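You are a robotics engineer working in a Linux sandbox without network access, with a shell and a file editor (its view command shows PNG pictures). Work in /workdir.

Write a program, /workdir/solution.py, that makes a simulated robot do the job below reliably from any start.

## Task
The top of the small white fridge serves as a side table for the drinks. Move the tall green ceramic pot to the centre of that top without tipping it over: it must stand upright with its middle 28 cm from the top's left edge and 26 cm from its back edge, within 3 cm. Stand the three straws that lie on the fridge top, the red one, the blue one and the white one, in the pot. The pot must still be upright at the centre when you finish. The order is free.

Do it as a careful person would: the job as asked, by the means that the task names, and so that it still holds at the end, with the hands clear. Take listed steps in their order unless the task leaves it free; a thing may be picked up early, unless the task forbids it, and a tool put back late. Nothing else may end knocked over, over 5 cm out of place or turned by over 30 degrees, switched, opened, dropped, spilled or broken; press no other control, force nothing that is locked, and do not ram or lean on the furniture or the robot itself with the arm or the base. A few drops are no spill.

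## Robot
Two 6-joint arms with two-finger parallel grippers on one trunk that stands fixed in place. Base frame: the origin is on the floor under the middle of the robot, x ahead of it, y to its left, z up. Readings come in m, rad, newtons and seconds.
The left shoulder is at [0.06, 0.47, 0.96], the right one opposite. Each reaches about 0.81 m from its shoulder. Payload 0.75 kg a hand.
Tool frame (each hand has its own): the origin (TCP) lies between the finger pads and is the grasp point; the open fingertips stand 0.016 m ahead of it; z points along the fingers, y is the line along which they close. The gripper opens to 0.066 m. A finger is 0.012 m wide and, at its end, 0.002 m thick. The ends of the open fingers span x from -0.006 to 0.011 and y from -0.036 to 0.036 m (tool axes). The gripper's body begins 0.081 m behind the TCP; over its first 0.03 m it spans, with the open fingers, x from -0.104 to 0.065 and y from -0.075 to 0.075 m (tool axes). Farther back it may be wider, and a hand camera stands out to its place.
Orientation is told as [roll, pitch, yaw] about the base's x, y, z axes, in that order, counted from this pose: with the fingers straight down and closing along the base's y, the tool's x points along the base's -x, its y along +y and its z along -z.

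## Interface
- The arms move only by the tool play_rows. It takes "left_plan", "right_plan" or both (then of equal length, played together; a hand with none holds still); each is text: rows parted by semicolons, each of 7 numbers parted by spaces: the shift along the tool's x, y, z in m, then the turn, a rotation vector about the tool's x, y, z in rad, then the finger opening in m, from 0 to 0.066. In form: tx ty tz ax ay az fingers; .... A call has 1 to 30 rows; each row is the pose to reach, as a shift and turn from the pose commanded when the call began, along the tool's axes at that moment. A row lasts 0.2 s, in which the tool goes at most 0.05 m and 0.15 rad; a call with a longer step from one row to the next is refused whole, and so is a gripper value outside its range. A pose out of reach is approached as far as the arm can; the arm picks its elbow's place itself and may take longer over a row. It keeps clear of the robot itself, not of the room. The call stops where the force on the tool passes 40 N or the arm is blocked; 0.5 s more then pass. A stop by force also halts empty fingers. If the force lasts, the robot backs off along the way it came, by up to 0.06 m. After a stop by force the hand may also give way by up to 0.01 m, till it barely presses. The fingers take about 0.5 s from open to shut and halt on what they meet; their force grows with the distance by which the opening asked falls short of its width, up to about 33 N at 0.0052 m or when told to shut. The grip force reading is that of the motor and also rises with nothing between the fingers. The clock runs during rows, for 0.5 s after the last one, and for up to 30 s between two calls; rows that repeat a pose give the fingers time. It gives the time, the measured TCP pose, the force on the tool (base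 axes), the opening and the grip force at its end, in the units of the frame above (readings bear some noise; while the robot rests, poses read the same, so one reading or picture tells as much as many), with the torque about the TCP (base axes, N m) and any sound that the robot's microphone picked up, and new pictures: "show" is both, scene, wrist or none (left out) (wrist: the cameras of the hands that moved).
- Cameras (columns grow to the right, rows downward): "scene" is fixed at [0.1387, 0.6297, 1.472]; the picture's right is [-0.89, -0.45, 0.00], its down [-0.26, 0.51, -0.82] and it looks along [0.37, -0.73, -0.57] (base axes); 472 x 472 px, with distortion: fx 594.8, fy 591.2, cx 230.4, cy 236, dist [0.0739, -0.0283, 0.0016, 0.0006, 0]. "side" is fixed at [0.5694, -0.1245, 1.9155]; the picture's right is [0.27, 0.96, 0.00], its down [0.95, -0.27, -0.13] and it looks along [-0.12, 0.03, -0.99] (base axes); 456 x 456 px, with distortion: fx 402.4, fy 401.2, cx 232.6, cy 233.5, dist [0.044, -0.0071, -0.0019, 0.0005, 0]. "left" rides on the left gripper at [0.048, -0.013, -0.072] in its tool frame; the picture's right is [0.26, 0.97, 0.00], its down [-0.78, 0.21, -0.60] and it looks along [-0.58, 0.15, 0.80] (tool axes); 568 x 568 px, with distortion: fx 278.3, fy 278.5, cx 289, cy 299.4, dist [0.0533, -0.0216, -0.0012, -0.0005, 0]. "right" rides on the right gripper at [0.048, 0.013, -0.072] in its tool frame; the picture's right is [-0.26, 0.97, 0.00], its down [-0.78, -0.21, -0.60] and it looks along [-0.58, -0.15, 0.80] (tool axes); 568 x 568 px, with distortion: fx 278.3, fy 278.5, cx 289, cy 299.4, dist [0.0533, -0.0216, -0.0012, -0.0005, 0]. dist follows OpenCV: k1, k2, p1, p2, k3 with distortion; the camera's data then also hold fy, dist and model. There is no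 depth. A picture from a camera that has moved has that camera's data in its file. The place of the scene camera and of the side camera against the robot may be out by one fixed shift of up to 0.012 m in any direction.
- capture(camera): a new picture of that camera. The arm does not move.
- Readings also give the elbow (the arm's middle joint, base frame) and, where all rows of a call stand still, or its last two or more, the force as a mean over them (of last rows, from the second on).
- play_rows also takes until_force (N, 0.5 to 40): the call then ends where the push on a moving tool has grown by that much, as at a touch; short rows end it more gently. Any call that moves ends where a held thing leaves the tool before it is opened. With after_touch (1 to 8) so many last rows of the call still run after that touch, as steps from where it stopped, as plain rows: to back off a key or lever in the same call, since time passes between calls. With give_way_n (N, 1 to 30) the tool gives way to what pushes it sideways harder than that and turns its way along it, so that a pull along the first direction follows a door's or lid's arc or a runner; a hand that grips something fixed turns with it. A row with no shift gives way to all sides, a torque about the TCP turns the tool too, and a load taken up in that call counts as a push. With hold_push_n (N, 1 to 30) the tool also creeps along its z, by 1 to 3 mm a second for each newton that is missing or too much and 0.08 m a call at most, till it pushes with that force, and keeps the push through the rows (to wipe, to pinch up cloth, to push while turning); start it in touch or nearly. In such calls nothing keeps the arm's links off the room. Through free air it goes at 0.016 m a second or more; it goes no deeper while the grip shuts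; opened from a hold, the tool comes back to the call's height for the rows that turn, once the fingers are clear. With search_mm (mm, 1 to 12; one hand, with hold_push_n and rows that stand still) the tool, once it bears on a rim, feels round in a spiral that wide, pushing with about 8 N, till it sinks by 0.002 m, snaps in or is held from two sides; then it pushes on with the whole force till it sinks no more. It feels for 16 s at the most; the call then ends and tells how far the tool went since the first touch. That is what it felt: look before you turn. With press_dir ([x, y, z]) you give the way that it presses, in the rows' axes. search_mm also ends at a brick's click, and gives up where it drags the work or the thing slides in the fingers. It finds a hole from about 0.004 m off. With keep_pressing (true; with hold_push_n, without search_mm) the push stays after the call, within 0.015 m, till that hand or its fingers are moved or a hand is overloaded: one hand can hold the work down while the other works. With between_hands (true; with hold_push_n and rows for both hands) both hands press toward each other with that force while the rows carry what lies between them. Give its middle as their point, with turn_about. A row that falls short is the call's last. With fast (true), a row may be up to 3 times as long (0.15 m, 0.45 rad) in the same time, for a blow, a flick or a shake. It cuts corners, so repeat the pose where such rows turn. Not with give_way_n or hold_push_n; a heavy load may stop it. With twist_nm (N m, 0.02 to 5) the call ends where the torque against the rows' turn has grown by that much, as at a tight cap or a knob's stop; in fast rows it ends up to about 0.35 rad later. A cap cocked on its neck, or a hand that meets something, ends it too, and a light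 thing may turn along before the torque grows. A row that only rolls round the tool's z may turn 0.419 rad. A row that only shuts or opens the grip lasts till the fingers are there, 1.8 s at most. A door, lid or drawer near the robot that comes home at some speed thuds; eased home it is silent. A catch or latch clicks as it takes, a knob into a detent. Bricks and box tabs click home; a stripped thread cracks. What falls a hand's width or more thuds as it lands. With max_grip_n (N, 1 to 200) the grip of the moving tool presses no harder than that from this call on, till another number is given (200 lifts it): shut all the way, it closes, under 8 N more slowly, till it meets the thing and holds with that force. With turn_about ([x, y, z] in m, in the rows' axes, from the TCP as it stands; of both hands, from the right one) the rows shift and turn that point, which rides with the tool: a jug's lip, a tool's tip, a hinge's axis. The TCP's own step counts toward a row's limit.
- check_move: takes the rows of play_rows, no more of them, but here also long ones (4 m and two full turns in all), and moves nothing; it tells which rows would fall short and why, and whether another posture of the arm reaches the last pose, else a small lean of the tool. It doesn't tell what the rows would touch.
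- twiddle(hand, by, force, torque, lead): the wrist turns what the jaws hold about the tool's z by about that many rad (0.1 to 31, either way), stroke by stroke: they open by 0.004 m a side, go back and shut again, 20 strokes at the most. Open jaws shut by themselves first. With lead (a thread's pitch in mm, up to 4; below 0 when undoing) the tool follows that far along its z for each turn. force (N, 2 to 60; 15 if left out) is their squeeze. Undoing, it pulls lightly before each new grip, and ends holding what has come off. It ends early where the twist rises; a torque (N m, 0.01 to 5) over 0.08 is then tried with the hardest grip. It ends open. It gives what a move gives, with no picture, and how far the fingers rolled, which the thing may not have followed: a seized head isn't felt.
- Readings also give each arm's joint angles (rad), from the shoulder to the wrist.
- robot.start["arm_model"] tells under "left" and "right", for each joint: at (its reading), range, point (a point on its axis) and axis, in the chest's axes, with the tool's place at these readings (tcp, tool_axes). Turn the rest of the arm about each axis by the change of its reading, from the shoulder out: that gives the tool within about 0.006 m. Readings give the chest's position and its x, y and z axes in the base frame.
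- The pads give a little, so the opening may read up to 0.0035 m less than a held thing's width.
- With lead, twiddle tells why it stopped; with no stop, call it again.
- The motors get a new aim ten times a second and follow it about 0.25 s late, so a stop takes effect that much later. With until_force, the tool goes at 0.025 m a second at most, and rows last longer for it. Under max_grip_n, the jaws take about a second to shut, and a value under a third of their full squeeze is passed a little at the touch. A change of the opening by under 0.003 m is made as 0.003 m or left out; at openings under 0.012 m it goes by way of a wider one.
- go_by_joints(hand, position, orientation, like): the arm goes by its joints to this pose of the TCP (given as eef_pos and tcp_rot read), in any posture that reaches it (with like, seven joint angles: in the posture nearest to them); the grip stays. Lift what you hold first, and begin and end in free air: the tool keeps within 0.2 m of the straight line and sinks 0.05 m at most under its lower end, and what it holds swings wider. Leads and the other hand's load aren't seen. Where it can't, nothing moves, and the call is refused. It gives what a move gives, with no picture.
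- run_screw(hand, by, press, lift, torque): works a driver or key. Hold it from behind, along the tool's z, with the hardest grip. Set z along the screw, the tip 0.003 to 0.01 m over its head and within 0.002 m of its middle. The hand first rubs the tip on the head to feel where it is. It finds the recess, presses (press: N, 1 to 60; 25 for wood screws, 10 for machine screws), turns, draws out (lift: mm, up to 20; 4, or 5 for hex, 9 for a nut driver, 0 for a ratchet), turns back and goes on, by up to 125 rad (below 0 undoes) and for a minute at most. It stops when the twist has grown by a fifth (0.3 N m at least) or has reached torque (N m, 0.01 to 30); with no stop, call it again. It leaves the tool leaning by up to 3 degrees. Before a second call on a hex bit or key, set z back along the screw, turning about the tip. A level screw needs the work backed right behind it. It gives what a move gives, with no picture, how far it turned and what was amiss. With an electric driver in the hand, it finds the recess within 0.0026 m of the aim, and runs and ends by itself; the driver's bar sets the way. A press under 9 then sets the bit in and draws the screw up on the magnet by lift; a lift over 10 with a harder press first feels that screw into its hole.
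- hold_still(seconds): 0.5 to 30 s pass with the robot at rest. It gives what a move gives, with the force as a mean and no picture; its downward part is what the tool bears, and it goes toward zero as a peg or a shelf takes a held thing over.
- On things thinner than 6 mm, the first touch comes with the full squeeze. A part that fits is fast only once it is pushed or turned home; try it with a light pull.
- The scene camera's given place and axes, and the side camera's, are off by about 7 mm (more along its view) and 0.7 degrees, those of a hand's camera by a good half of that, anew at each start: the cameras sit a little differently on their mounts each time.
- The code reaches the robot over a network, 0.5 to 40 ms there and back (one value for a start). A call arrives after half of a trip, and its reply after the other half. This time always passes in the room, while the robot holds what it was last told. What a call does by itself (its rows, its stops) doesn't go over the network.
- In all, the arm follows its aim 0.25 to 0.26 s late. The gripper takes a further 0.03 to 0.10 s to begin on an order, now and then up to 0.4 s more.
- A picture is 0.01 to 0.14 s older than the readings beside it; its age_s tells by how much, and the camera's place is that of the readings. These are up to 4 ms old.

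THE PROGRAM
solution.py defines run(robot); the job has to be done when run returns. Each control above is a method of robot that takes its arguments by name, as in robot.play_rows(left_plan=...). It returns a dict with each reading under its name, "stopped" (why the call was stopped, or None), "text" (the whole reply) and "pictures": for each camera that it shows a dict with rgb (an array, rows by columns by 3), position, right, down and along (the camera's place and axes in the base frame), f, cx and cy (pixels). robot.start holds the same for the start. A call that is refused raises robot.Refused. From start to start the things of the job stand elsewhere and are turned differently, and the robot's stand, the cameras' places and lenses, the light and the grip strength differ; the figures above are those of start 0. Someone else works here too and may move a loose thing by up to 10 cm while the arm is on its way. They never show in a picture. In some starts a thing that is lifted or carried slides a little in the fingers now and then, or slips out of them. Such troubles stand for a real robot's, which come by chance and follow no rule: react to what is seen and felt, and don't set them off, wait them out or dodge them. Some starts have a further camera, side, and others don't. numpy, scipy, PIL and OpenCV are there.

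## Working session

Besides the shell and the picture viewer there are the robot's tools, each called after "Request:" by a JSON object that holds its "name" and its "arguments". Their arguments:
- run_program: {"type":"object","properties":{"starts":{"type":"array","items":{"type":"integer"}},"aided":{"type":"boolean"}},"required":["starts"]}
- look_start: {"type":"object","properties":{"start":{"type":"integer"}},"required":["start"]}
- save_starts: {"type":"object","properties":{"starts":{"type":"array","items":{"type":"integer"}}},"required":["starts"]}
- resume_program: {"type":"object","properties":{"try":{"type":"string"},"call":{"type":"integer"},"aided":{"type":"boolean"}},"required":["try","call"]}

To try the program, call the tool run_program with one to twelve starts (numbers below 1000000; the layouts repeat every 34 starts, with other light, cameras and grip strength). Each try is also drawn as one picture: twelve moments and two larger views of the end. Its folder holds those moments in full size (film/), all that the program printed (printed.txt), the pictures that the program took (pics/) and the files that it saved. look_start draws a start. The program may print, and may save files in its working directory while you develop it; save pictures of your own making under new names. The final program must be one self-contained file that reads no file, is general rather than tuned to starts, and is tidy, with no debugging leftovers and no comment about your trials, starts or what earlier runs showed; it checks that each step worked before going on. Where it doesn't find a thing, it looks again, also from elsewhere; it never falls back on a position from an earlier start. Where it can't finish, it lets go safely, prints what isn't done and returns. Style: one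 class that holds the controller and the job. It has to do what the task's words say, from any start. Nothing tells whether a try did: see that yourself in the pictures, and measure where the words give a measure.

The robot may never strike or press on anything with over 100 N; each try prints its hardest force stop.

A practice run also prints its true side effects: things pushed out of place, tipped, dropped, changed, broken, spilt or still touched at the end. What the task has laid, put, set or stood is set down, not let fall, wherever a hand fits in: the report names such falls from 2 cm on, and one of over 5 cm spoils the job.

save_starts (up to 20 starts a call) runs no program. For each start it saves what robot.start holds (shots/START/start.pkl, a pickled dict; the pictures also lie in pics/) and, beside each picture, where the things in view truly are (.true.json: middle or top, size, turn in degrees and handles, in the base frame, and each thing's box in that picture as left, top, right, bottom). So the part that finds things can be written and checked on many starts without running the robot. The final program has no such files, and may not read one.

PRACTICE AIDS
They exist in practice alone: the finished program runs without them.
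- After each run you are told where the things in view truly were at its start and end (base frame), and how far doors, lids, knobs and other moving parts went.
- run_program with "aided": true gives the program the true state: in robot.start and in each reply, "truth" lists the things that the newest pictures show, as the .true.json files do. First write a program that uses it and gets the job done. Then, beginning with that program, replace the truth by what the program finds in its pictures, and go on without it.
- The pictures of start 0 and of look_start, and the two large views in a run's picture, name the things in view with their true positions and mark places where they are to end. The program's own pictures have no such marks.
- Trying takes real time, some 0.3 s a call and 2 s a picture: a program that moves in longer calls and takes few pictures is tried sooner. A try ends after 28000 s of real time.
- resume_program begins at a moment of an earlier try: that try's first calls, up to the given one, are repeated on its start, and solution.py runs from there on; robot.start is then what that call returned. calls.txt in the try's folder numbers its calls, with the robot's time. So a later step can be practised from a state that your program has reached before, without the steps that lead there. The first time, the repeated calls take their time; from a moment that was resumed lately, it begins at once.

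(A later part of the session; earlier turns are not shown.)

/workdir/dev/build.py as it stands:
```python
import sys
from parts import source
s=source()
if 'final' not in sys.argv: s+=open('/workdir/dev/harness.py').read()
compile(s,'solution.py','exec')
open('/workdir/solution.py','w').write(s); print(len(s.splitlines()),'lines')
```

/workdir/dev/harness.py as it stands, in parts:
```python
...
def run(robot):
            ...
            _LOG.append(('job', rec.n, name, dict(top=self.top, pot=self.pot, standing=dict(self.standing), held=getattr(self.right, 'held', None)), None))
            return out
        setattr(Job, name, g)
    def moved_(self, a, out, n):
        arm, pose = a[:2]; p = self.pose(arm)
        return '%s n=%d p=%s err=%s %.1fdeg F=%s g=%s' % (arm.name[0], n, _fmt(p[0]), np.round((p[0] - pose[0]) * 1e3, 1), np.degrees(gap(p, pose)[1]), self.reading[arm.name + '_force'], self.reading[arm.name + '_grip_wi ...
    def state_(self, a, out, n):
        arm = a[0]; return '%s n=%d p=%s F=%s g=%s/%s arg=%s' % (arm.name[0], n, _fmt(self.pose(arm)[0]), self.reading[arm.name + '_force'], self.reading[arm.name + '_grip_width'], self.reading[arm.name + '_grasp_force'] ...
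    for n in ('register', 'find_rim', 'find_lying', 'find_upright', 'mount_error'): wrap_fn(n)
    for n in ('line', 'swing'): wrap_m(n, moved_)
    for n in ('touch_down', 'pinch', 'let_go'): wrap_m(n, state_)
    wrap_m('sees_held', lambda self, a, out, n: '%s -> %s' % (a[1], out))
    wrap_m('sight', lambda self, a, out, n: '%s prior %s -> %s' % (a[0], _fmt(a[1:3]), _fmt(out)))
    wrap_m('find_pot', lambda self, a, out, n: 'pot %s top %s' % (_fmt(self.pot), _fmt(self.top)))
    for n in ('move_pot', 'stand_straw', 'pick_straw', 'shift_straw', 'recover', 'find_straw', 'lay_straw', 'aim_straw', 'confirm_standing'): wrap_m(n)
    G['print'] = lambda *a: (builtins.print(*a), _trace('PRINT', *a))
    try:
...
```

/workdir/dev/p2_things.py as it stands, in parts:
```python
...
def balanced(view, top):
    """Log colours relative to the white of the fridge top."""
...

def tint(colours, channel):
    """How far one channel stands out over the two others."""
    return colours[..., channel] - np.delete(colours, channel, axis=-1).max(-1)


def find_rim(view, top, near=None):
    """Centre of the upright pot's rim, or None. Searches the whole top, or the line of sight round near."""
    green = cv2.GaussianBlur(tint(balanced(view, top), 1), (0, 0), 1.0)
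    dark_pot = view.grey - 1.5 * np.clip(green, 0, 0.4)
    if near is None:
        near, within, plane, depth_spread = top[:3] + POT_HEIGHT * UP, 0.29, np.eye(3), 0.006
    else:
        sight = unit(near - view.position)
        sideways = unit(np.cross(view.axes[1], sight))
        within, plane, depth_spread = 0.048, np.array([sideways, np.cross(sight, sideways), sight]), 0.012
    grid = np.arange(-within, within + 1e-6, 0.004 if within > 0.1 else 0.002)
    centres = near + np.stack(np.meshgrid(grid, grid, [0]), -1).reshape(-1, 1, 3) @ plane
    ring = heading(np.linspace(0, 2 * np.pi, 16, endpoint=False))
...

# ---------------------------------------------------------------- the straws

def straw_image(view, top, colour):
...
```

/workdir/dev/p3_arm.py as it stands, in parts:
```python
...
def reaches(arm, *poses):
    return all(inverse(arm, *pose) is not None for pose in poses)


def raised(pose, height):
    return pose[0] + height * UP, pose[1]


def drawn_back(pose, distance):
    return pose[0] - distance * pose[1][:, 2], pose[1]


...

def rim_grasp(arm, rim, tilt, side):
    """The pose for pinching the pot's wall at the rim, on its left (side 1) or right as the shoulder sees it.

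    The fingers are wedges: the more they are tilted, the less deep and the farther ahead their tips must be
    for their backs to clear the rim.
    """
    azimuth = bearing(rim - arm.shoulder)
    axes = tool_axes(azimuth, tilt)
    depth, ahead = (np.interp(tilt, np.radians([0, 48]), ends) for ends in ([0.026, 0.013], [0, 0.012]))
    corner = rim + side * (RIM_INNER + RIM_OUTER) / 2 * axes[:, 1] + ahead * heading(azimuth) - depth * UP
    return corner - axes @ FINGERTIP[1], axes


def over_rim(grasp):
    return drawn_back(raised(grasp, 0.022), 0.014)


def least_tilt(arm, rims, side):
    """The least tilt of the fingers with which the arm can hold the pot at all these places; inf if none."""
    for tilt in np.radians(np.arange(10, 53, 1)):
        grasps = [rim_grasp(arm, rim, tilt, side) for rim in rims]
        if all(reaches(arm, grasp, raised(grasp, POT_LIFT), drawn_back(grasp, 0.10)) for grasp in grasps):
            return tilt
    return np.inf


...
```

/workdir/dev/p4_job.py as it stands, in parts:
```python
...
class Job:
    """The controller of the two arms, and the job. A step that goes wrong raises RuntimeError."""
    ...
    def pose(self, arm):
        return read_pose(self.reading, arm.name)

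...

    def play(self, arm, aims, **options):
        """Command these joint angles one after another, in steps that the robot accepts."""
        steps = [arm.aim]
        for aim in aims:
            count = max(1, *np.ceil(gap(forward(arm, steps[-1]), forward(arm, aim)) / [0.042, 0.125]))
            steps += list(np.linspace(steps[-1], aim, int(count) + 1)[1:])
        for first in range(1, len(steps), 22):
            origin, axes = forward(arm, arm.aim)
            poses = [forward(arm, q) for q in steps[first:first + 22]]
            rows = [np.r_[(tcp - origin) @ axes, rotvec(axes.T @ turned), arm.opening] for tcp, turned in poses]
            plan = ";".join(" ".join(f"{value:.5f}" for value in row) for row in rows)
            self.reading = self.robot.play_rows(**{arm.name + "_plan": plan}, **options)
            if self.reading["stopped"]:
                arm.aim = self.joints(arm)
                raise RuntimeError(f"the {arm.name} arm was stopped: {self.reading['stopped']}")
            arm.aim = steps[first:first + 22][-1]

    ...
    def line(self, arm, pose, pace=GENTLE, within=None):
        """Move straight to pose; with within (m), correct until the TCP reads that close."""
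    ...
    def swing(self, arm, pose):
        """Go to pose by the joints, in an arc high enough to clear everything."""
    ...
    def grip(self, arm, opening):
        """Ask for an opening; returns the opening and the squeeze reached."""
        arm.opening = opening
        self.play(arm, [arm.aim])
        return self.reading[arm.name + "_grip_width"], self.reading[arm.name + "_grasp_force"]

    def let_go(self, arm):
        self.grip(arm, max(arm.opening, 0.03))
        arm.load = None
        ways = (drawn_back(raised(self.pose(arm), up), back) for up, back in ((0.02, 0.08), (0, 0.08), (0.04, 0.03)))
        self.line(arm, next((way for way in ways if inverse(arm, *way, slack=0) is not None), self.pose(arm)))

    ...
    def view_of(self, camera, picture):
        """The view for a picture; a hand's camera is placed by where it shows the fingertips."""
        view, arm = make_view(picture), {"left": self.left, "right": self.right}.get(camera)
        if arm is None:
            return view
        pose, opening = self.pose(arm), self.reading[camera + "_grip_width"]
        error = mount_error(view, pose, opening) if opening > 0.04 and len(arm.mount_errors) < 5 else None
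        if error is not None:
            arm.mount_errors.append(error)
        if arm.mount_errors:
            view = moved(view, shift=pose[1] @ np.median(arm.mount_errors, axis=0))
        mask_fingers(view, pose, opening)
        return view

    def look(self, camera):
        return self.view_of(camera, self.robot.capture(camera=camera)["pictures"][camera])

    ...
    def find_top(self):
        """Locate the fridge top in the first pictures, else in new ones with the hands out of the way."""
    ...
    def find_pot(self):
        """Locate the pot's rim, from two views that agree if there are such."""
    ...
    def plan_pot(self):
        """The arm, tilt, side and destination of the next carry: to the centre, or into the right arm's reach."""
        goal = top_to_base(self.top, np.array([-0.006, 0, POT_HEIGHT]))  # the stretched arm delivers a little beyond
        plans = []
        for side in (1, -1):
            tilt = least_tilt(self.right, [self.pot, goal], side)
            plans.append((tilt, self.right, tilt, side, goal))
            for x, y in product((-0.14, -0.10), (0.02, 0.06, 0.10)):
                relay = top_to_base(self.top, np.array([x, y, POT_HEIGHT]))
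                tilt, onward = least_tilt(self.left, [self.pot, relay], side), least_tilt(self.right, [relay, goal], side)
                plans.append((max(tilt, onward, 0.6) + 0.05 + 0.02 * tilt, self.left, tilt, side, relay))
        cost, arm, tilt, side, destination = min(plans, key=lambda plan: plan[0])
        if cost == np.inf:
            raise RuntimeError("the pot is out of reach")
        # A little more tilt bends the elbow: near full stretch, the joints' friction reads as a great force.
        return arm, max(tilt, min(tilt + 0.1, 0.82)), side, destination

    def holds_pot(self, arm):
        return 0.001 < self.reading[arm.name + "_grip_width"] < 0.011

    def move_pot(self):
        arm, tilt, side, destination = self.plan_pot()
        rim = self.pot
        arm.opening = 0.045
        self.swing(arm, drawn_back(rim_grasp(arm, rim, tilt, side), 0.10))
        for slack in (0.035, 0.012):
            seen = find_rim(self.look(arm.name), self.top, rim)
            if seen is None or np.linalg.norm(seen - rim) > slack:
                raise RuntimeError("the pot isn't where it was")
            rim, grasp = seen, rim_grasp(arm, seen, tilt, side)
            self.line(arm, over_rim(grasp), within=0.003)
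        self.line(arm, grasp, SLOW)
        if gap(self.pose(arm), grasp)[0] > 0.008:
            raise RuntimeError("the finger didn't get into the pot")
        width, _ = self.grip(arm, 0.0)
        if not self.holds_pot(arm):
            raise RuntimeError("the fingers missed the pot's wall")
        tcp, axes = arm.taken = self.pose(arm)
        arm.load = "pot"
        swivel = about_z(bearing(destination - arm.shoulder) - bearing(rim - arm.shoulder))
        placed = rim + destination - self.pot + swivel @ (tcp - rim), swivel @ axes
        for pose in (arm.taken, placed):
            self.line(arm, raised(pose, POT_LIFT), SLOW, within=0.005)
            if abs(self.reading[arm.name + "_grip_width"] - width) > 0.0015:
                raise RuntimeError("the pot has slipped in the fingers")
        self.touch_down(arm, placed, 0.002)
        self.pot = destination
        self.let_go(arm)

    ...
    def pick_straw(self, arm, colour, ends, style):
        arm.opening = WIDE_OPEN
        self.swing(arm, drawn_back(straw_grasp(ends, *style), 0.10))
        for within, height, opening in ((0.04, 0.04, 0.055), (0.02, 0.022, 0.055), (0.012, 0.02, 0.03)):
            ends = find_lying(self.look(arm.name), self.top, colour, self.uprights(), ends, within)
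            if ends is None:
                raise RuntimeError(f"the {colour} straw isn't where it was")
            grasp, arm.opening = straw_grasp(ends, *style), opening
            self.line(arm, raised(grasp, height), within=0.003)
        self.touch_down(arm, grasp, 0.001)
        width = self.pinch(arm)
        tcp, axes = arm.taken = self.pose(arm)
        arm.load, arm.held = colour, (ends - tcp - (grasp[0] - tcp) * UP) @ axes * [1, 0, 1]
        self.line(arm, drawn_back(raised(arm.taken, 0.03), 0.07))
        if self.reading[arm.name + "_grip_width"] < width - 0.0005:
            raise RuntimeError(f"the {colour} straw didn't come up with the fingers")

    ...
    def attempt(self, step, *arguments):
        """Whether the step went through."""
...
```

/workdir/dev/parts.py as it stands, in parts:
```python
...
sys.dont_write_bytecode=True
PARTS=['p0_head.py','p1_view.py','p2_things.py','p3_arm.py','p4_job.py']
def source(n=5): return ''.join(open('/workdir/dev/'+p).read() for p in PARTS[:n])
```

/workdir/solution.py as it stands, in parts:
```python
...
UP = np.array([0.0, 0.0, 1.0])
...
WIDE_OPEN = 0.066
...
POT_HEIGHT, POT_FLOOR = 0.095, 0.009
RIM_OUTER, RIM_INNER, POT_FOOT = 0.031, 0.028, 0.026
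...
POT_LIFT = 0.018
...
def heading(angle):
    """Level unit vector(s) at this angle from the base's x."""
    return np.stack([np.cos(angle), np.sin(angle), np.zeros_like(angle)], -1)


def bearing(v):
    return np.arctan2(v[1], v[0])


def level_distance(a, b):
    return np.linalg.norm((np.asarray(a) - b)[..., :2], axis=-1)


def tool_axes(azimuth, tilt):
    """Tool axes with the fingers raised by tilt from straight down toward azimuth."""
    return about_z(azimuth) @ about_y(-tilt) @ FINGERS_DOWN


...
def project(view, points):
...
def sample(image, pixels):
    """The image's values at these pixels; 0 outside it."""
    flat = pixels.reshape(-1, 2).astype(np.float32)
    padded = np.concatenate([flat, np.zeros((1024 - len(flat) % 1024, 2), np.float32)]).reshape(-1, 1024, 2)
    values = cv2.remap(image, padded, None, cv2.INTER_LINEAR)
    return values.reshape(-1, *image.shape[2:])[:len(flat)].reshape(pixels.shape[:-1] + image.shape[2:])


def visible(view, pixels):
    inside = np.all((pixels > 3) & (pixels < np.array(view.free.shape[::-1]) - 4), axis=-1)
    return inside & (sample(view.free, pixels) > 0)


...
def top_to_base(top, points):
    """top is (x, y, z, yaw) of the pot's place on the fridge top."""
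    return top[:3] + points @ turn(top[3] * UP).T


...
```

Request:
{"name": "run_program", "arguments": {"starts": [58,62,66,40,41,42,43,44,45,46,47,48]}}

```text
start 58: the program ran to its end; ended at 470 s after 347 calls; force stops 0; side effects: none; picture: runs/025_start58/film.png
truly, at the start (base frame, m): straw cup middle [0.611, 0.055, 0.898], turned 158.0 degrees; fridge top top [0.6, -0.06, 0.85], turned -90.0 degrees; straw middle [0.578, -0.15, 0.853], turned -90.0 degrees; straw cup top [0.611, 0.055, 0.859], turned 158.0 degrees; straw middle [0.578, -0.22, 0.853], turned -90.0 degrees; straw middle [0.598, -0.29, 0.853], turned -90.0 degrees; sponge middle [0.402, 0.571, 0.926]; dish brush middle [0.38, 0.41, 0.93], turned -85.0 degrees; dish cloth middle [0.572, 0.438, 0.911], its own corners [[0.445, 0.556, 0.913], [0.452, 0.319, 0.911], [0.692, 0.325, 0.911], [0.684, 0.562, 0.911]], 100% lying open
truly, at the end (base frame, m): straw cup middle [0.591, -0.057, 0.898], turned 149.0 degrees; fridge top top [0.6, -0.06, 0.85], turned -90.0 degrees; straw middle [0.603, -0.035, 0.946], turned 152.0 degrees; straw cup top [0.591, -0.057, 0.859], turned 149.0 degrees; straw middle [0.613, -0.043, 0.946], turned 132.0 degrees; straw middle [0.608, -0.039, 0.945], turned 159.0 degrees; dish brush middle [0.38, 0.41, 0.93], turned -85.0 degrees; dish cloth middle [0.572, 0.438, 0.911], its own corners [[0.445, 0.556, 0.913], [0.452, 0.319, 0.911], [0.692, 0.325, 0.911], [0.684, 0.562, 0.911]], 100% lying open
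truly, parts that move: spray bottle trigger turns from 0 (shut) to 20 (open) degrees: -0 at the start, -0 to -0 on the way, -0 at the end
Done.
calls 347 t 469.8

start 62: the program ran to its end; ended at 360 s after 248 calls; force stops 0; side effects: none; picture: runs/025_start62/film.png
truly, at the start (base frame, m): straw cup middle [0.599, 0.052, 0.898], turned -59.0 degrees; fridge top top [0.6, -0.06, 0.85], turned -90.0 degrees; straw middle [0.578, -0.15, 0.853], turned -90.0 degrees; straw cup top [0.599, 0.052, 0.859], turned -59.0 degrees; straw middle [0.578, -0.22, 0.853], turned -90.0 degrees; straw middle [0.598, -0.29, 0.853], turned -90.0 degrees; sponge middle [0.402, 0.571, 0.926]; dish brush middle [0.38, 0.41, 0.93], turned -85.0 degrees; dish cloth middle [0.572, 0.438, 0.911], its own corners [[0.444, 0.556, 0.913], [0.452, 0.319, 0.911], [0.692, 0.325, 0.911], [0.684, 0.562, 0.911]], 100% lying open
truly, at the end (base frame, m): straw cup middle [0.603, -0.056, 0.898], turned -58.0 degrees; fridge top top [0.6, -0.06, 0.85], turned -90.0 degrees; straw middle [0.61, -0.031, 0.946], turned 157.0 degrees; straw cup top [0.603, -0.056, 0.859], turned -58.0 degrees; straw middle [0.622, -0.037, 0.946], turned 133.0 degrees; straw middle [0.615, -0.034, 0.945], turned 149.0 degrees; sponge middle [0.402, 0.571, 0.926]; dish brush middle [0.38, 0.41, 0.93], turned -85.0 degrees; dish cloth middle [0.572, 0.438, 0.911], its own corners [[0.444, 0.556, 0.913], [0.452, 0.319, 0.911], [0.692, 0.325, 0.911], [0.684, 0.562, 0.911]], 100% lying open
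truly, parts that move: spray bottle trigger turns from 0 (shut) to 20 (open) degrees: -0 at the start, -0 to -0 on the way, -0 at the end
Done.
calls 248 t 359.9

start 66: the program ran to its end; ended at 414 s after 288 calls; force stops 0; side effects: none; picture: runs/025_start66/film.png
truly, at the start (base frame, m): straw cup middle [0.619, 0.046, 0.898], turned -25.0 degrees; fridge top top [0.6, -0.06, 0.85], turned -90.0 degrees; straw middle [0.578, -0.15, 0.853], turned -90.0 degrees; straw middle [0.578, -0.22, 0.853], turned -90.0 degrees; straw middle [0.598, -0.29, 0.853], turned -90.0 degrees; sponge middle [0.402, 0.571, 0.926]; dish brush middle [0.38, 0.41, 0.93], turned -85.0 degrees; dish cloth middle [0.572, 0.438, 0.911], its own corners [[0.445, 0.556, 0.913], [0.452, 0.319, 0.911], [0.692, 0.325, 0.911], [0.684, 0.562, 0.911]], 100% lying open
truly, at the end (base frame, m): straw cup middle [0.598, -0.053, 0.898], turned -33.0 degrees; fridge top top [0.6, -0.06, 0.85], turned -90.0 degrees; straw middle [0.601, -0.028, 0.946], turned 146.0 degrees; straw cup top [0.598, -0.053, 0.859], turned -33.0 degrees; straw middle [0.613, -0.032, 0.946], turned 121.0 degrees; straw middle [0.607, -0.03, 0.945], turned 132.0 degrees; sponge middle [0.402, 0.571, 0.926]; dish brush middle [0.38, 0.41, 0.93], turned -85.0 degrees; dish cloth middle [0.572, 0.438, 0.911], its own corners [[0.445, 0.556, 0.913], [0.452, 0.319, 0.911], [0.692, 0.325, 0.911], [0.684, 0.562, 0.911]], 100% lying open
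Done.
calls 288 t 413.8

start 40: the program ran to its end; ended at 442 s after 303 calls; force stops 0; side effects: none; picture: runs/025_start40/film.png
truly, at the start (base frame, m): straw cup middle [0.453, 0.053, 0.898], turned 126.0 degrees; fridge top top [0.6, -0.06, 0.85], turned -90.0 degrees; straw middle [0.578, -0.15, 0.853], turned -90.0 degrees; straw cup top [0.453, 0.053, 0.859], turned 126.0 degrees; straw middle [0.578, -0.22, 0.853], turned -90.0 degrees; straw middle [0.598, -0.29, 0.853], turned -90.0 degrees; sponge middle [0.402, 0.571, 0.926]; dish brush middle [0.38, 0.41, 0.93], turned -85.0 degrees; dish cloth middle [0.572, 0.438, 0.911], its own corners [[0.444, 0.556, 0.913], [0.452, 0.319, 0.911], [0.692, 0.325, 0.911], [0.684, 0.562, 0.911]], 100% lying open
truly, at the end (base frame, m): straw cup middle [0.598, -0.057, 0.898], turned 113.0 degrees; fridge top top [0.6, -0.06, 0.85], turned -90.0 degrees; straw middle [0.604, -0.032, 0.946], turned 156.0 degrees; straw cup top [0.598, -0.057, 0.859], turned 113.0 degrees; straw middle [0.615, -0.038, 0.946], turned 141.0 degrees; straw middle [0.61, -0.035, 0.945], turned 148.0 degrees; sponge middle [0.402, 0.571, 0.926]; dish brush middle [0.38, 0.41, 0.93], turned -85.0 degrees; dish cloth middle [0.572, 0.438, 0.911], its own corners [[0.444, 0.556, 0.913], [0.452, 0.319, 0.911], [0.692, 0.325, 0.911], [0.684, 0.562, 0.911]], 100% lying open
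truly, parts that move: spray bottle trigger turns from 0 (shut) to 20 (open) degrees: -0 at the start, -0 to -0 on the way, -0 at the end
Done.
calls 303 t 441.5

start 41: the program ran to its end; ended at 396 s after 290 calls; force stops 0; side effects: none; picture: runs/025_start41/film.png
truly, at the start (base frame, m): straw cup middle [0.548, 0.079, 0.898], turned -150.0 degrees; fridge top top [0.6, -0.06, 0.85], turned -90.0 degrees; straw middle [0.578, -0.15, 0.853], turned -90.0 degrees; straw cup top [0.548, 0.079, 0.859], turned -150.0 degrees; straw middle [0.578, -0.22, 0.853], turned -90.0 degrees; straw middle [0.598, -0.29, 0.853], turned -90.0 degrees; sponge middle [0.402, 0.571, 0.926]; dish brush middle [0.38, 0.41, 0.93], turned -85.0 degrees; dish cloth middle [0.572, 0.438, 0.911], its own corners [[0.445, 0.556, 0.913], [0.452, 0.319, 0.911], [0.692, 0.325, 0.911], [0.684, 0.562, 0.911]], 100% lying open
truly, at the end (base frame, m): straw cup middle [0.597, -0.056, 0.898], turned -154.0 degrees; fridge top top [0.6, -0.06, 0.85], turned -90.0 degrees; straw middle [0.603, -0.031, 0.945], turned 123.0 degrees; straw cup top [0.597, -0.056, 0.859], turned -154.0 degrees; straw middle [0.614, -0.036, 0.946], turned 106.0 degrees; straw middle [0.608, -0.034, 0.945], turned 113.0 degrees; sponge middle [0.402, 0.571, 0.926]; dish brush middle [0.38, 0.41, 0.93], turned -85.0 degrees; dish cloth middle [0.572, 0.438, 0.911], its own corners [[0.445, 0.556, 0.913], [0.452, 0.319, 0.911], [0.692, 0.325, 0.911], [0.684, 0.562, 0.911]], 100% lying open
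truly, parts that move: spray bottle trigger turns from 0 (shut) to 20 (open) degrees: -0 at the start, -0 to -0 on the way, -0 at the end
Done.
calls 290 t 396.1

start 42: the program ran to its end; ended at 389 s after 270 calls; force stops 0; side effects: none; picture: runs/025_start42/film.png
truly, at the start (base frame, m): straw cup middle [0.516, 0.101, 0.898], turned -106.0 degrees; fridge top top [0.6, -0.06, 0.85], turned -90.0 degrees; straw middle [0.578, -0.15, 0.853], turned -90.0 degrees; straw cup top [0.516, 0.101, 0.859], turned -106.0 degrees; straw middle [0.578, -0.22, 0.853], turned -90.0 degrees; straw middle [0.598, -0.29, 0.853], turned -90.0 degrees; sponge middle [0.402, 0.571, 0.926]; dish brush middle [0.38, 0.41, 0.93], turned -85.0 degrees; dish cloth middle [0.572, 0.438, 0.911], its own corners [[0.444, 0.556, 0.913], [0.452, 0.319, 0.911], [0.692, 0.325, 0.911], [0.684, 0.562, 0.911]], 100% lying open
truly, at the end (base frame, m): straw cup middle [0.598, -0.05, 0.898], turned -106.0 degrees; fridge top top [0.6, -0.06, 0.85], turned -90.0 degrees; straw middle [0.606, -0.026, 0.945], turned 167.0 degrees; straw cup top [0.598, -0.05, 0.859], turned -106.0 degrees; straw middle [0.617, -0.033, 0.947], turned 143.0 degrees; straw middle [0.612, -0.029, 0.945], turned 158.0 degrees; dish brush middle [0.38, 0.41, 0.93], turned -85.0 degrees; dish cloth middle [0.572, 0.438, 0.911], its own corners [[0.444, 0.556, 0.913], [0.452, 0.319, 0.911], [0.692, 0.325, 0.911], [0.684, 0.562, 0.911]], 100% lying open
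truly, parts that move: spray bottle trigger turns from 0 (shut) to 20 (open) degrees: -0 at the start, -0 to -0 on the way, -0 at the end
Done.
calls 270 t 389.1

start 43: the program ran to its end; ended at 433 s after 293 calls; force stops 0; side effects: none; picture: runs/025_start43/film.png
truly, at the start (base frame, m): straw cup middle [0.431, 0.142, 0.898], turned 172.0 degrees; fridge top top [0.6, -0.06, 0.85], turned -90.0 degrees; straw middle [0.578, -0.15, 0.853], turned -90.0 degrees; straw cup top [0.431, 0.142, 0.859], turned 172.0 degrees; straw middle [0.578, -0.22, 0.853], turned -90.0 degrees; straw middle [0.598, -0.29, 0.853], turned -90.0 degrees; sponge middle [0.402, 0.571, 0.926]; dish brush middle [0.38, 0.41, 0.93], turned -85.0 degrees; dish cloth middle [0.572, 0.438, 0.911], its own corners [[0.445, 0.556, 0.913], [0.452, 0.319, 0.911], [0.692, 0.325, 0.911], [0.684, 0.562, 0.911]], 100% lying open
truly, at the end (base frame, m): straw cup middle [0.601, -0.051, 0.898], turned -171.0 degrees; fridge top top [0.6, -0.06, 0.85], turned -90.0 degrees; straw middle [0.608, -0.027, 0.946], turned 158.0 degrees; straw cup top [0.601, -0.051, 0.859], turned -171.0 degrees; straw middle [0.618, -0.033, 0.946], turned 154.0 degrees; straw middle [0.613, -0.029, 0.945], turned 155.0 degrees; sponge middle [0.402, 0.571, 0.926]; dish brush middle [0.38, 0.41, 0.93], turned -85.0 degrees; dish cloth middle [0.572, 0.438, 0.911], its own corners [[0.445, 0.556, 0.913], [0.452, 0.319, 0.911], [0.692, 0.325, 0.911], [0.684, 0.562, 0.911]], 100% lying open
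truly, parts that move: spray bottle trigger turns from 0 (shut) to 20 (open) degrees: -0 at the start, -0 to -0 on the way, -0 at the end
Done.
calls 293 t 432.8

start 44: the program ran to its end; ended at 362 s after 253 calls; force stops 0; side effects: none; picture: runs/025_start44/film.png
truly, at the start (base frame, m): straw cup middle [0.531, 0.03, 0.898], turned -101.0 degrees; fridge top top [0.6, -0.06, 0.85], turned -90.0 degrees; straw middle [0.578, -0.15, 0.853], turned -90.0 degrees; straw cup top [0.531, 0.03, 0.859], turned -101.0 degrees; straw middle [0.578, -0.22, 0.853], turned -90.0 degrees; straw middle [0.598, -0.29, 0.853], turned -90.0 degrees; sponge middle [0.402, 0.571, 0.926]; dish brush middle [0.38, 0.41, 0.93], turned -85.0 degrees; dish cloth middle [0.572, 0.438, 0.911], its own corners [[0.445, 0.556, 0.913], [0.452, 0.319, 0.911], [0.692, 0.325, 0.911], [0.684, 0.562, 0.911]], 100% lying open
truly, at the end (base frame, m): straw cup middle [0.611, -0.049, 0.898], turned -100.0 degrees; fridge top top [0.6, -0.06, 0.85], turned -90.0 degrees; straw middle [0.62, -0.026, 0.946], turned 129.0 degrees; straw cup top [0.611, -0.049, 0.859], turned -100.0 degrees; straw middle [0.63, -0.033, 0.946], turned 118.0 degrees; straw middle [0.626, -0.029, 0.945], turned 141.0 degrees; dish brush middle [0.38, 0.41, 0.93], turned -85.0 degrees; dish cloth middle [0.572, 0.438, 0.911], its own corners [[0.445, 0.556, 0.913], [0.452, 0.319, 0.911], [0.692, 0.325, 0.911], [0.684, 0.562, 0.911]], 100% lying open
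truly, parts that move: spray bottle trigger turns from 0 (shut) to 20 (open) degrees: -0 at the start, -0 to -0 on the way, -0 at the end
Done.
calls 253 t 362.5

start 45: the program ran to its end; ended at 388 s after 270 calls; force stops 0; side effects: none; picture: runs/025_start45/film.png
truly, at the start (base frame, m): straw cup middle [0.427, -0.058, 0.898], turned -110.0 degrees; fridge top top [0.6, -0.06, 0.85], turned -90.0 degrees; straw middle [0.578, -0.15, 0.853], turned -90.0 degrees; straw cup top [0.427, -0.058, 0.859], turned -110.0 degrees; straw middle [0.578, -0.22, 0.853], turned -90.0 degrees; straw middle [0.598, -0.29, 0.853], turned -90.0 degrees; dish brush middle [0.38, 0.41, 0.93], turned -85.0 degrees
truly, at the end (base frame, m): straw cup middle [0.605, -0.054, 0.898], turned -105.0 degrees; fridge top top [0.6, -0.06, 0.85], turned -90.0 degrees; straw middle [0.618, -0.032, 0.946], turned 153.0 degrees; straw cup top [0.605, -0.054, 0.859], turned -105.0 degrees; straw middle [0.628, -0.042, 0.946], turned 150.0 degrees; straw middle [0.623, -0.036, 0.945], turned 157.0 degrees; sponge middle [0.402, 0.571, 0.926]; dish brush middle [0.38, 0.41, 0.93], turned -85.0 degrees; dish cloth middle [0.572, 0.438, 0.911], its own corners [[0.444, 0.556, 0.913], [0.452, 0.319, 0.911], [0.692, 0.325, 0.911], [0.684, 0.562, 0.911]], 100% lying open
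truly, parts that move: spray bottle trigger turns from 0 (shut) to 20 (open) degrees: -0 at the start, -0 to -0 on the way, -0 at the end
Done.
calls 270 t 387.4

start 46: the program ran to its end; ended at 368 s after 249 calls; force stops 0; side effects: none; picture: runs/025_start46/film.png
truly, at the start (base frame, m): straw cup middle [0.411, -0.034, 0.898], turned -81.0 degrees; fridge top top [0.6, -0.16, 0.85], turned -90.0 degrees; straw middle [0.578, -0.25, 0.853], turned -90.0 degrees; straw cup top [0.411, -0.034, 0.859], turned -81.0 degrees; straw middle [0.578, -0.32, 0.853], turned -90.0 degrees; straw middle [0.598, -0.39, 0.853], turned -90.0 degrees; sponge middle [0.402, 0.471, 0.926]; dish brush middle [0.38, 0.31, 0.93], turned -85.0 degrees; dish cloth middle [0.572, 0.338, 0.911], its own corners [[0.444, 0.456, 0.913], [0.452, 0.219, 0.911], [0.692, 0.225, 0.911], [0.684, 0.462, 0.911]], 100% lying open; dish soap middle [0.78, 0.38, 1.022], turned -98.0 degrees
truly, at the end (base frame, m): straw cup middle [0.603, -0.152, 0.898], turned -83.0 degrees; fridge top top [0.6, -0.16, 0.85], turned -90.0 degrees; straw middle [0.616, -0.13, 0.946], turned 156.0 degrees; straw cup top [0.603, -0.152, 0.859], turned -83.0 degrees; straw middle [0.625, -0.138, 0.946], turned 128.0 degrees; straw middle [0.621, -0.133, 0.945], turned 145.0 degrees; sponge middle [0.402, 0.471, 0.926]; dish brush middle [0.38, 0.31, 0.93], turned -85.0 degrees; dish cloth middle [0.572, 0.338, 0.911], its own corners [[0.444, 0.456, 0.913], [0.452, 0.219, 0.911], [0.692, 0.225, 0.911], [0.684, 0.462, 0.911]], 100% lying open
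truly, parts that move: spray bottle trigger turns from 0 (shut) to 20 (open) degrees: -0 at the start, -0 to -0 on the way, -0 at the end
Trouble: the pot isn't where it was
Done.
calls 249 t 367.7

start 47: the program ran to its end; ended at 453 s after 338 calls; force stops 0; side effects: none; picture: runs/025_start47/film.png
truly, at the start (base frame, m): straw cup middle [0.487, 0.084, 0.898], turned 26.0 degrees; fridge top top [0.6, -0.06, 0.85], turned -90.0 degrees; straw middle [0.578, -0.15, 0.853], turned -90.0 degrees; straw cup top [0.487, 0.084, 0.859], turned 26.0 degrees; straw middle [0.578, -0.22, 0.853], turned -90.0 degrees; straw middle [0.598, -0.29, 0.853], turned -90.0 degrees; sponge middle [0.402, 0.571, 0.926]; dish brush middle [0.38, 0.41, 0.93], turned -85.0 degrees; dish cloth middle [0.572, 0.438, 0.911], its own corners [[0.444, 0.556, 0.913], [0.452, 0.319, 0.911], [0.692, 0.325, 0.911], [0.684, 0.562, 0.911]], 100% lying open
truly, at the end (base frame, m): straw cup middle [0.597, -0.056, 0.898], turned 14.0 degrees; fridge top top [0.6, -0.06, 0.85], turned -90.0 degrees; straw middle [0.607, -0.032, 0.945], turned 131.0 degrees; straw cup top [0.597, -0.056, 0.859], turned 14.0 degrees; straw middle [0.617, -0.039, 0.946], turned 122.0 degrees; straw middle [0.612, -0.036, 0.945], turned 143.0 degrees; sponge middle [0.402, 0.571, 0.926]; dish brush middle [0.38, 0.41, 0.93], turned -85.0 degrees; dish cloth middle [0.572, 0.438, 0.911], its own corners [[0.444, 0.556, 0.913], [0.452, 0.319, 0.911], [0.692, 0.325, 0.911], [0.684, 0.562, 0.911]], 100% lying open
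truly, parts that move: spray bottle trigger turns from 0 (shut) to 20 (open) degrees: -0 at the start, -0 to -0 on the way, -0 at the end
Done.
calls 338 t 453.2

start 48: the program ran to its end; ended at 446 s after 323 calls; force stops 0; side effects: none; picture: runs/025_start48/film.png
truly, at the start (base frame, m): straw cup middle [0.526, 0.142, 0.898], turned 136.0 degrees; fridge top top [0.6, -0.06, 0.85], turned -90.0 degrees; straw middle [0.578, -0.15, 0.853], turned -90.0 degrees; straw cup top [0.526, 0.142, 0.859], turned 136.0 degrees; straw middle [0.578, -0.22, 0.853], turned -90.0 degrees; straw middle [0.598, -0.29, 0.853], turned -90.0 degrees; sponge middle [0.402, 0.571, 0.926]; dish brush middle [0.38, 0.41, 0.93], turned -85.0 degrees; dish cloth middle [0.572, 0.438, 0.911], its own corners [[0.444, 0.556, 0.913], [0.452, 0.319, 0.911], [0.692, 0.325, 0.911], [0.684, 0.562, 0.911]], 100% lying open
truly, at the end (base frame, m): straw cup middle [0.598, -0.052, 0.898], turned 126.0 degrees; fridge top top [0.6, -0.06, 0.85], turned -90.0 degrees; straw middle [0.606, -0.028, 0.945], turned 149.0 degrees; straw cup top [0.598, -0.052, 0.859], turned 126.0 degrees; straw middle [0.619, -0.036, 0.947], turned 151.0 degrees; straw middle [0.614, -0.032, 0.945], turned 156.0 degrees; sponge middle [0.402, 0.571, 0.926]; dish brush middle [0.38, 0.41, 0.93], turned -85.0 degrees; dish cloth middle [0.572, 0.438, 0.911], its own corners [[0.444, 0.556, 0.913], [0.452, 0.319, 0.911], [0.692, 0.325, 0.911], [0.684, 0.562, 0.911]], 100% lying open
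truly, parts that move: spray bottle trigger turns from 0 (shut) to 20 (open) degrees: -0 at the start, -0 to -0 on the way, -0 at the end
Trouble: the pot isn't where it was
Done.
calls 323 t 446.2
```

```bash
cd /workdir/dev; mkdir -p v23; cp p[0-4]_*.py v23/; python3 - <<'E'
def sub(f,pairs):
    s=open(f).read()
    for a,b in pairs:
        assert s.count(a)==1,(f,a,s.count(a))
        s=s.replace(a,b)
    open(f,'w').write(s)

sub('p2_things.py',[('''def tint(colours, channel):
    """How far one channel stands out over the two others."""
    return colours[..., channel] - np.delete(colours, channel, axis=-1).max(-1)
''','''def pot_images(view, top):
    """How green each pixel is, and an image in which the pot is dark."""
    colours = balanced(view, top)
    green = cv2.GaussianBlur(colours[..., 1] - colours[..., ::2].max(-1), (0, 0), 1.0)
    return green, view.grey - 1.5 * np.clip(green, 0, 0.4)
'''),
('''    green = cv2.GaussianBlur(tint(balanced(view, top), 1), (0, 0), 1.0)
    dark_pot = view.grey - 1.5 * np.clip(green, 0, 0.4)
''','''    green, dark_pot = pot_images(view, top)
'''),
('''# ---------------------------------------------------------------- the straws
''','''def find_flanks(view, top, near):
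    """Centre of the pot's rim from its two flanks, for a camera too low to see into it; or None."""
    _, dark_pot = pot_images(view, top)
    ahead, across = heading(bearing(near - view.position) + np.array([0, np.pi / 2]))
    grid = np.arange(-0.036, 0.0361, 0.001)
    centres = near + np.stack(np.meshgrid(grid, grid), -1).reshape(-1, 1, 2) @ [ahead, across]
    shares = np.linspace(0.15, 0.55, 12)[:, None]
    axis, radius = centres - (1 - shares) * POT_HEIGHT * UP, POT_FOOT + shares * (RIM_OUTER - POT_FOOT)
    scores = []
    for side in (-across, across):
        inner, outer = (project(view, axis + (radius + offset) * side) for offset in (-0.001, 0.002))
        seen = visible(view, inner) & visible(view, outer)
        rise = np.tanh(sample(dark_pot, outer) - sample(dark_pot, inner))
        scores.append(np.sum(rise * seen, 1) / np.maximum(seen.sum(1), 5))
    best = np.argmax(sum(scores))
    return centres[best, 0] if min(score[best] for score in scores) > 0.25 else None


# ---------------------------------------------------------------- the straws
''')])

sub('p3_arm.py',[('''def rim_grasp(arm, rim, tilt, side):
    """The pose for pinching the pot's wall at the rim, on its left (side 1) or right as the shoulder sees it.

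    The fingers are wedges: the more they are tilted, the less deep and the farther ahead their tips must be
    for their backs to clear the rim.
    """
    azimuth = bearing(rim - arm.shoulder)
    axes = tool_axes(azimuth, tilt)
''','''def pot_grasp(arm, rim, tilt, side):
    """The pose for pinching the pot's wall at the rim, on its left (side 1) or right (-1), or its whole body (0).

    The fingers are wedges: the more they are tilted, the less deep and the farther ahead their tips must be
    for their backs to clear the rim.
    """
    azimuth = bearing(rim - arm.shoulder)
    axes = tool_axes(azimuth, tilt)
    if side == 0:
        return rim - 0.055 * UP - 0.006 * heading(azimuth), axes
'''),
('''def over_rim(grasp):
    return drawn_back(raised(grasp, 0.022), 0.014)
''','''def way_in(grasp, side):
    """The two poses before a grasp of the pot from which the hand's camera measures it."""
    steps = ((0, 0.10), (0.022, 0.014)) if side else ((0.04, 0.07), (0, 0.05))
    return [drawn_back(raised(grasp, up), back) for up, back in steps]
'''),
('''        grasps = [rim_grasp(arm, rim, tilt, side) for rim in rims]
        if all(reaches(arm, grasp, raised(grasp, POT_LIFT), drawn_back(grasp, 0.10)) for grasp in grasps):''',
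'''        grasps = [pot_grasp(arm, rim, tilt, side) for rim in rims]
        if all(reaches(arm, grasp, raised(grasp, POT_LIFT), way_in(grasp, side)[0]) for grasp in grasps):''')])

sub('p4_job.py',[('''        self.grip(arm, max(arm.opening, 0.03))
''','''        self.grip(arm, WIDE_OPEN if self.width(arm) > 0.047 else max(arm.opening, 0.03))
'''),
('''    def play(self, arm, aims, **options):''','''    def width(self, arm):
        return self.reading[arm.name + "_grip_width"]

    def play(self, arm, aims):'''),
('''{arm.name + "_plan": plan}, **options)''','''{arm.name + "_plan": plan})'''),
('''        return self.reading[arm.name + "_grip_width"], self.reading[arm.name + "_grasp_force"]''','''        return self.width(arm), self.reading[arm.name + "_grasp_force"]'''),
('''self.pose(arm), self.reading[camera + "_grip_width"]''','''self.pose(arm), self.width(arm)'''),
('''        goal = top_to_base(self.top, np.array([-0.006, 0, POT_HEIGHT]))  # the stretched arm delivers a little beyond
''','''        goal = top_to_base(self.top, np.array([-0.006, -0.005, POT_HEIGHT]))  # the stretched arm delivers beyond it
'''),
('''        if cost == np.inf:
            raise RuntimeError("the pot is out of reach")
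''','''        if cost == np.inf:
            return self.plan_fetch()
'''),
('''    def holds_pot(self, arm):
        return 0.001 < self.reading[arm.name + "_grip_width"] < 0.011
''','''    def plan_fetch(self):
        """With the rim out of reach, the nearer arm takes the pot by its body and swings it toward the other arm."""
        arm = min((self.left, self.right), key=lambda arm: level_distance(self.pot, arm.shoulder))
        radius = level_distance(self.pot, arm.shoulder)
        if not 0.7 < radius < 0.78:
            raise RuntimeError("the pot is out of reach")
        azimuth = -np.sign(arm.shoulder[1]) * np.arccos((self.top[0] - 0.01 - arm.shoulder[0]) / radius)
        destination = np.r_[(arm.shoulder + radius * heading(azimuth))[:2], self.pot[2]]
        return arm, np.interp(radius, [0.72, 0.77], [0.87, 1.05]), 0, destination

    def holds_pot(self, arm):
        return 0.001 < self.width(arm) < 0.011 or 0.047 < self.width(arm) < 0.062
'''),
('''        rim = self.pot
        arm.opening = 0.045
        self.swing(arm, drawn_back(rim_grasp(arm, rim, tilt, side), 0.10))
        for slack in (0.035, 0.012):
            seen = find_rim(self.look(arm.name), self.top, rim)
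''','''        rim, find = self.pot, find_rim if side else find_flanks
        arm.opening = 0.045 if side else WIDE_OPEN
        self.swing(arm, way_in(pot_grasp(arm, rim, tilt, side), side)[0])
        for slack in (0.035, 0.012):
            seen = find(self.look(arm.name), self.top, rim)
'''),
('''            rim, grasp = seen, rim_grasp(arm, seen, tilt, side)
            self.line(arm, over_rim(grasp), within=0.003)''','''            rim, grasp = seen, pot_grasp(arm, seen, tilt, side)
            self.line(arm, way_in(grasp, side)[1], within=0.003)'''),
('''"the finger didn't get into the pot"''','''"the fingers are blocked on their way to the pot's wall"'''),
('''abs(self.reading[arm.name + "_grip_width"] - width) > 0.0015''','''abs(self.width(arm) - width) > 0.0015'''),
('''if self.reading[arm.name + "_grip_width"] < width - 0.0005''','''if self.width(arm) < width - 0.0005'''),
])
s=open('harness.py').read()
s=s.replace("('register', 'find_rim', ","('register', 'find_flanks', 'find_rim', ")
open('harness.py','w').write(s)
E
grep -n "tint\|rim_grasp\|over_rim" p[0-4]_*.py
cat > test_fetch.py <<'E'

# ---- test: force the body grasp with whichever arm has the pot 0.725..0.775 away
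def _work(self):
    self.find_top(); plain = Job.plan_pot
    for k in range(4):
        self.find_pot()
        far = [a for a in (self.right, self.left) if 0.722 < level_distance(self.pot, a.shoulder) < 0.775]
        if far:
            arm = far[0]; radius = level_distance(self.pot, arm.shoulder)
            sgn = -np.sign(arm.shoulder[1]); now = bearing(self.pot - arm.shoulder)
            azimuth = now + sgn * (0.09 if self.pot[0] > 0.61 else -0.09)
            plan = arm, np.interp(radius, [0.72, 0.77], [0.87, 1.05]), 0, np.r_[(arm.shoulder + radius * heading(azimuth))[:2], self.pot[2]]
            print('forced', arm.name, round(radius, 3), self.pot.round(3), plan[3].round(3))
            self.plan_pot = lambda: plan
        else:
            self.plan_pot = lambda: plain(self)
        if not self.attempt(self.move_pot):
            for arm in (self.right, self.left): self.attempt(self.recover, arm)
    self.find_pot(); print('end', self.pot.round(3))
Job.work = _work
E
python3 -B build.py; cat test_fetch.py >> /workdir/solution.py
```

```text
1221 lines
```

Request:
{"name": "run_program", "arguments": {"starts": [32,2]}}

```text
start 32: the program ran to its end; ended at 127 s after 104 calls; force stops 6, the hardest at 40 N; side effects: none; picture: runs/026_start32/film.png
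truly, at the start (base frame, m): straw cup middle [0.619, 0.046, 0.898], turned -25.0 degrees; fridge top top [0.6, -0.06, 0.85], turned -90.0 degrees; straw middle [0.578, -0.15, 0.853], turned -90.0 degrees; straw middle [0.578, -0.22, 0.853], turned -90.0 degrees; straw middle [0.598, -0.29, 0.853], turned -90.0 degrees; sponge middle [0.402, 0.571, 0.926]; dish brush middle [0.38, 0.41, 0.93], turned -85.0 degrees; dish cloth middle [0.572, 0.438, 0.911], its own corners [[0.444, 0.556, 0.913], [0.452, 0.319, 0.911], [0.692, 0.325, 0.911], [0.684, 0.562, 0.911]], 100% lying open
truly, at the end (base frame, m): straw cup middle [0.627, 0.033, 0.898], turned -32.0 degrees; fridge top top [0.6, -0.06, 0.85], turned -90.0 degrees; straw middle [0.578, -0.15, 0.853], turned -90.0 degrees; straw cup top [0.627, 0.033, 0.859], turned -32.0 degrees; straw middle [0.578, -0.22, 0.853], turned -90.0 degrees; straw middle [0.598, -0.29, 0.853], turned -90.0 degrees; sponge middle [0.402, 0.571, 0.926]; dish brush middle [0.38, 0.41, 0.93], turned -85.0 degrees; dish cloth middle [0.572, 0.438, 0.911], its own corners [[0.444, 0.556, 0.913], [0.452, 0.319, 0.911], [0.692, 0.325, 0.911], [0.684, 0.562, 0.911]], 100% lying open
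truly, parts that move: spray bottle trigger turns from 0 (shut) to 20 (open) degrees: -0 at the start, -0 to -0 on the way, -0 at the end
forced right 0.756 [0.612 0.046 0.945] [0.563 0.094 0.945]
Trouble: the right arm was stopped: stopped in row 4 (right hand): the force on the tool passed its limit at 40 N (the readings are from after the stop); the commanded pose is now the measured one
Trouble: the right arm was stopped: stopped in row 1 (right hand): the force on the tool passed its limit at 40 N (the readings are from after the stop); the commanded pose is now the measured one
forced right 0.752 [0.609 0.044 0.945] [ 0.653 -0.008  0.945]
Trouble: the right arm was stopped: stopped in row 1 (right hand): the force on the tool passed its limit at 40 N (the readings are from after the stop); the commanded pose is now the measured one
Trouble: the right arm was stopped: stopped in row 4 (right hand): the force on the tool passed its limit at 40 N (the readings are from after the stop); the commanded pose is now the measured one
forced right 0.751 [0.609 0.043 0.945] [ 0.653 -0.009  0.945]
Trouble: the right arm was stopped: stopped in row 4 (right hand): the force on the tool passed its limit at 40 N (the readings are from after the stop); the commanded pose is now the measured one
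forced right 0.756 [0.619 0.04  0.945] [0.571 0.088 0.945]
Trouble: the right arm was stopped: stopped in row 3 (right hand): the force on the tool passed its limit at 40 N (the readings are from after the stop); the commanded pose is now the measured one
end [0.619 0.033 0.945]
Not done: the white straw isn't in the pot; the red straw isn't in the pot; the blue straw isn't in the pot; the pot isn't seen upright at the centre
calls 104 t 127.0

start 2: the program ran to its end; ended at 154 s after 108 calls; force stops 2, the hardest at 40 N; side effects: straw cup tipped; picture: runs/026_start2/film.png
truly, at the start (base frame, m): straw cup middle [0.541, -0.004, 0.898], turned -81.0 degrees; fridge top top [0.6, -0.06, 0.85], turned -90.0 degrees; straw middle [0.578, -0.15, 0.853], turned -90.0 degrees; straw cup top [0.541, -0.004, 0.859], turned -81.0 degrees; straw middle [0.578, -0.22, 0.853], turned -90.0 degrees; straw middle [0.598, -0.29, 0.853], turned -90.0 degrees; sponge middle [0.402, 0.571, 0.926]; dish brush middle [0.38, 0.41, 0.93], turned -85.0 degrees; dish cloth middle [0.572, 0.438, 0.911], its own corners [[0.445, 0.556, 0.913], [0.452, 0.319, 0.911], [0.692, 0.325, 0.911], [0.684, 0.562, 0.911]], 100% lying open
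truly, at the end (base frame, m): straw cup middle [0.664, 0.081, 0.88], turned -18.0 degrees; fridge top top [0.6, -0.06, 0.85], turned -90.0 degrees; straw middle [0.578, -0.15, 0.853], turned -90.0 degrees; straw cup top [0.654, 0.044, 0.878], turned -18.0 degrees; straw middle [0.578, -0.22, 0.853], turned -90.0 degrees; straw middle [0.598, -0.29, 0.853], turned -90.0 degrees; sponge middle [0.402, 0.571, 0.926]; dish brush middle [0.38, 0.41, 0.93], turned -85.0 degrees; dish cloth middle [0.572, 0.438, 0.911], its own corners [[0.445, 0.556, 0.913], [0.452, 0.319, 0.911], [0.692, 0.325, 0.911], [0.684, 0.562, 0.911]], 100% lying open
truly, parts that move: spray bottle trigger turns from 0 (shut) to 20 (open) degrees: -0 at the start, -0 to -0 on the way, -0 at the end
Trouble: the pot isn't where it was
forced left 0.756 [ 0.602 -0.056  0.948] [ 0.647 -0.005  0.948]
Trouble: the left arm was stopped: stopped in row 8 (left hand): the force on the tool passed its limit at 40 N (the readings are from after the stop); the commanded pose is now the measured one
Trouble: the left arm was stopped: stopped in row 2 (left hand): the force on the tool passed its limit at 40 N (the readings are from after the stop); the commanded pose is now the measured one
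end [0.645 0.076 0.948]
Not done: the white straw isn't in the pot; the red straw isn't in the pot; the blue straw isn't in the pot; the pot isn't seen upright at the centre
calls 108 t 154.2
```

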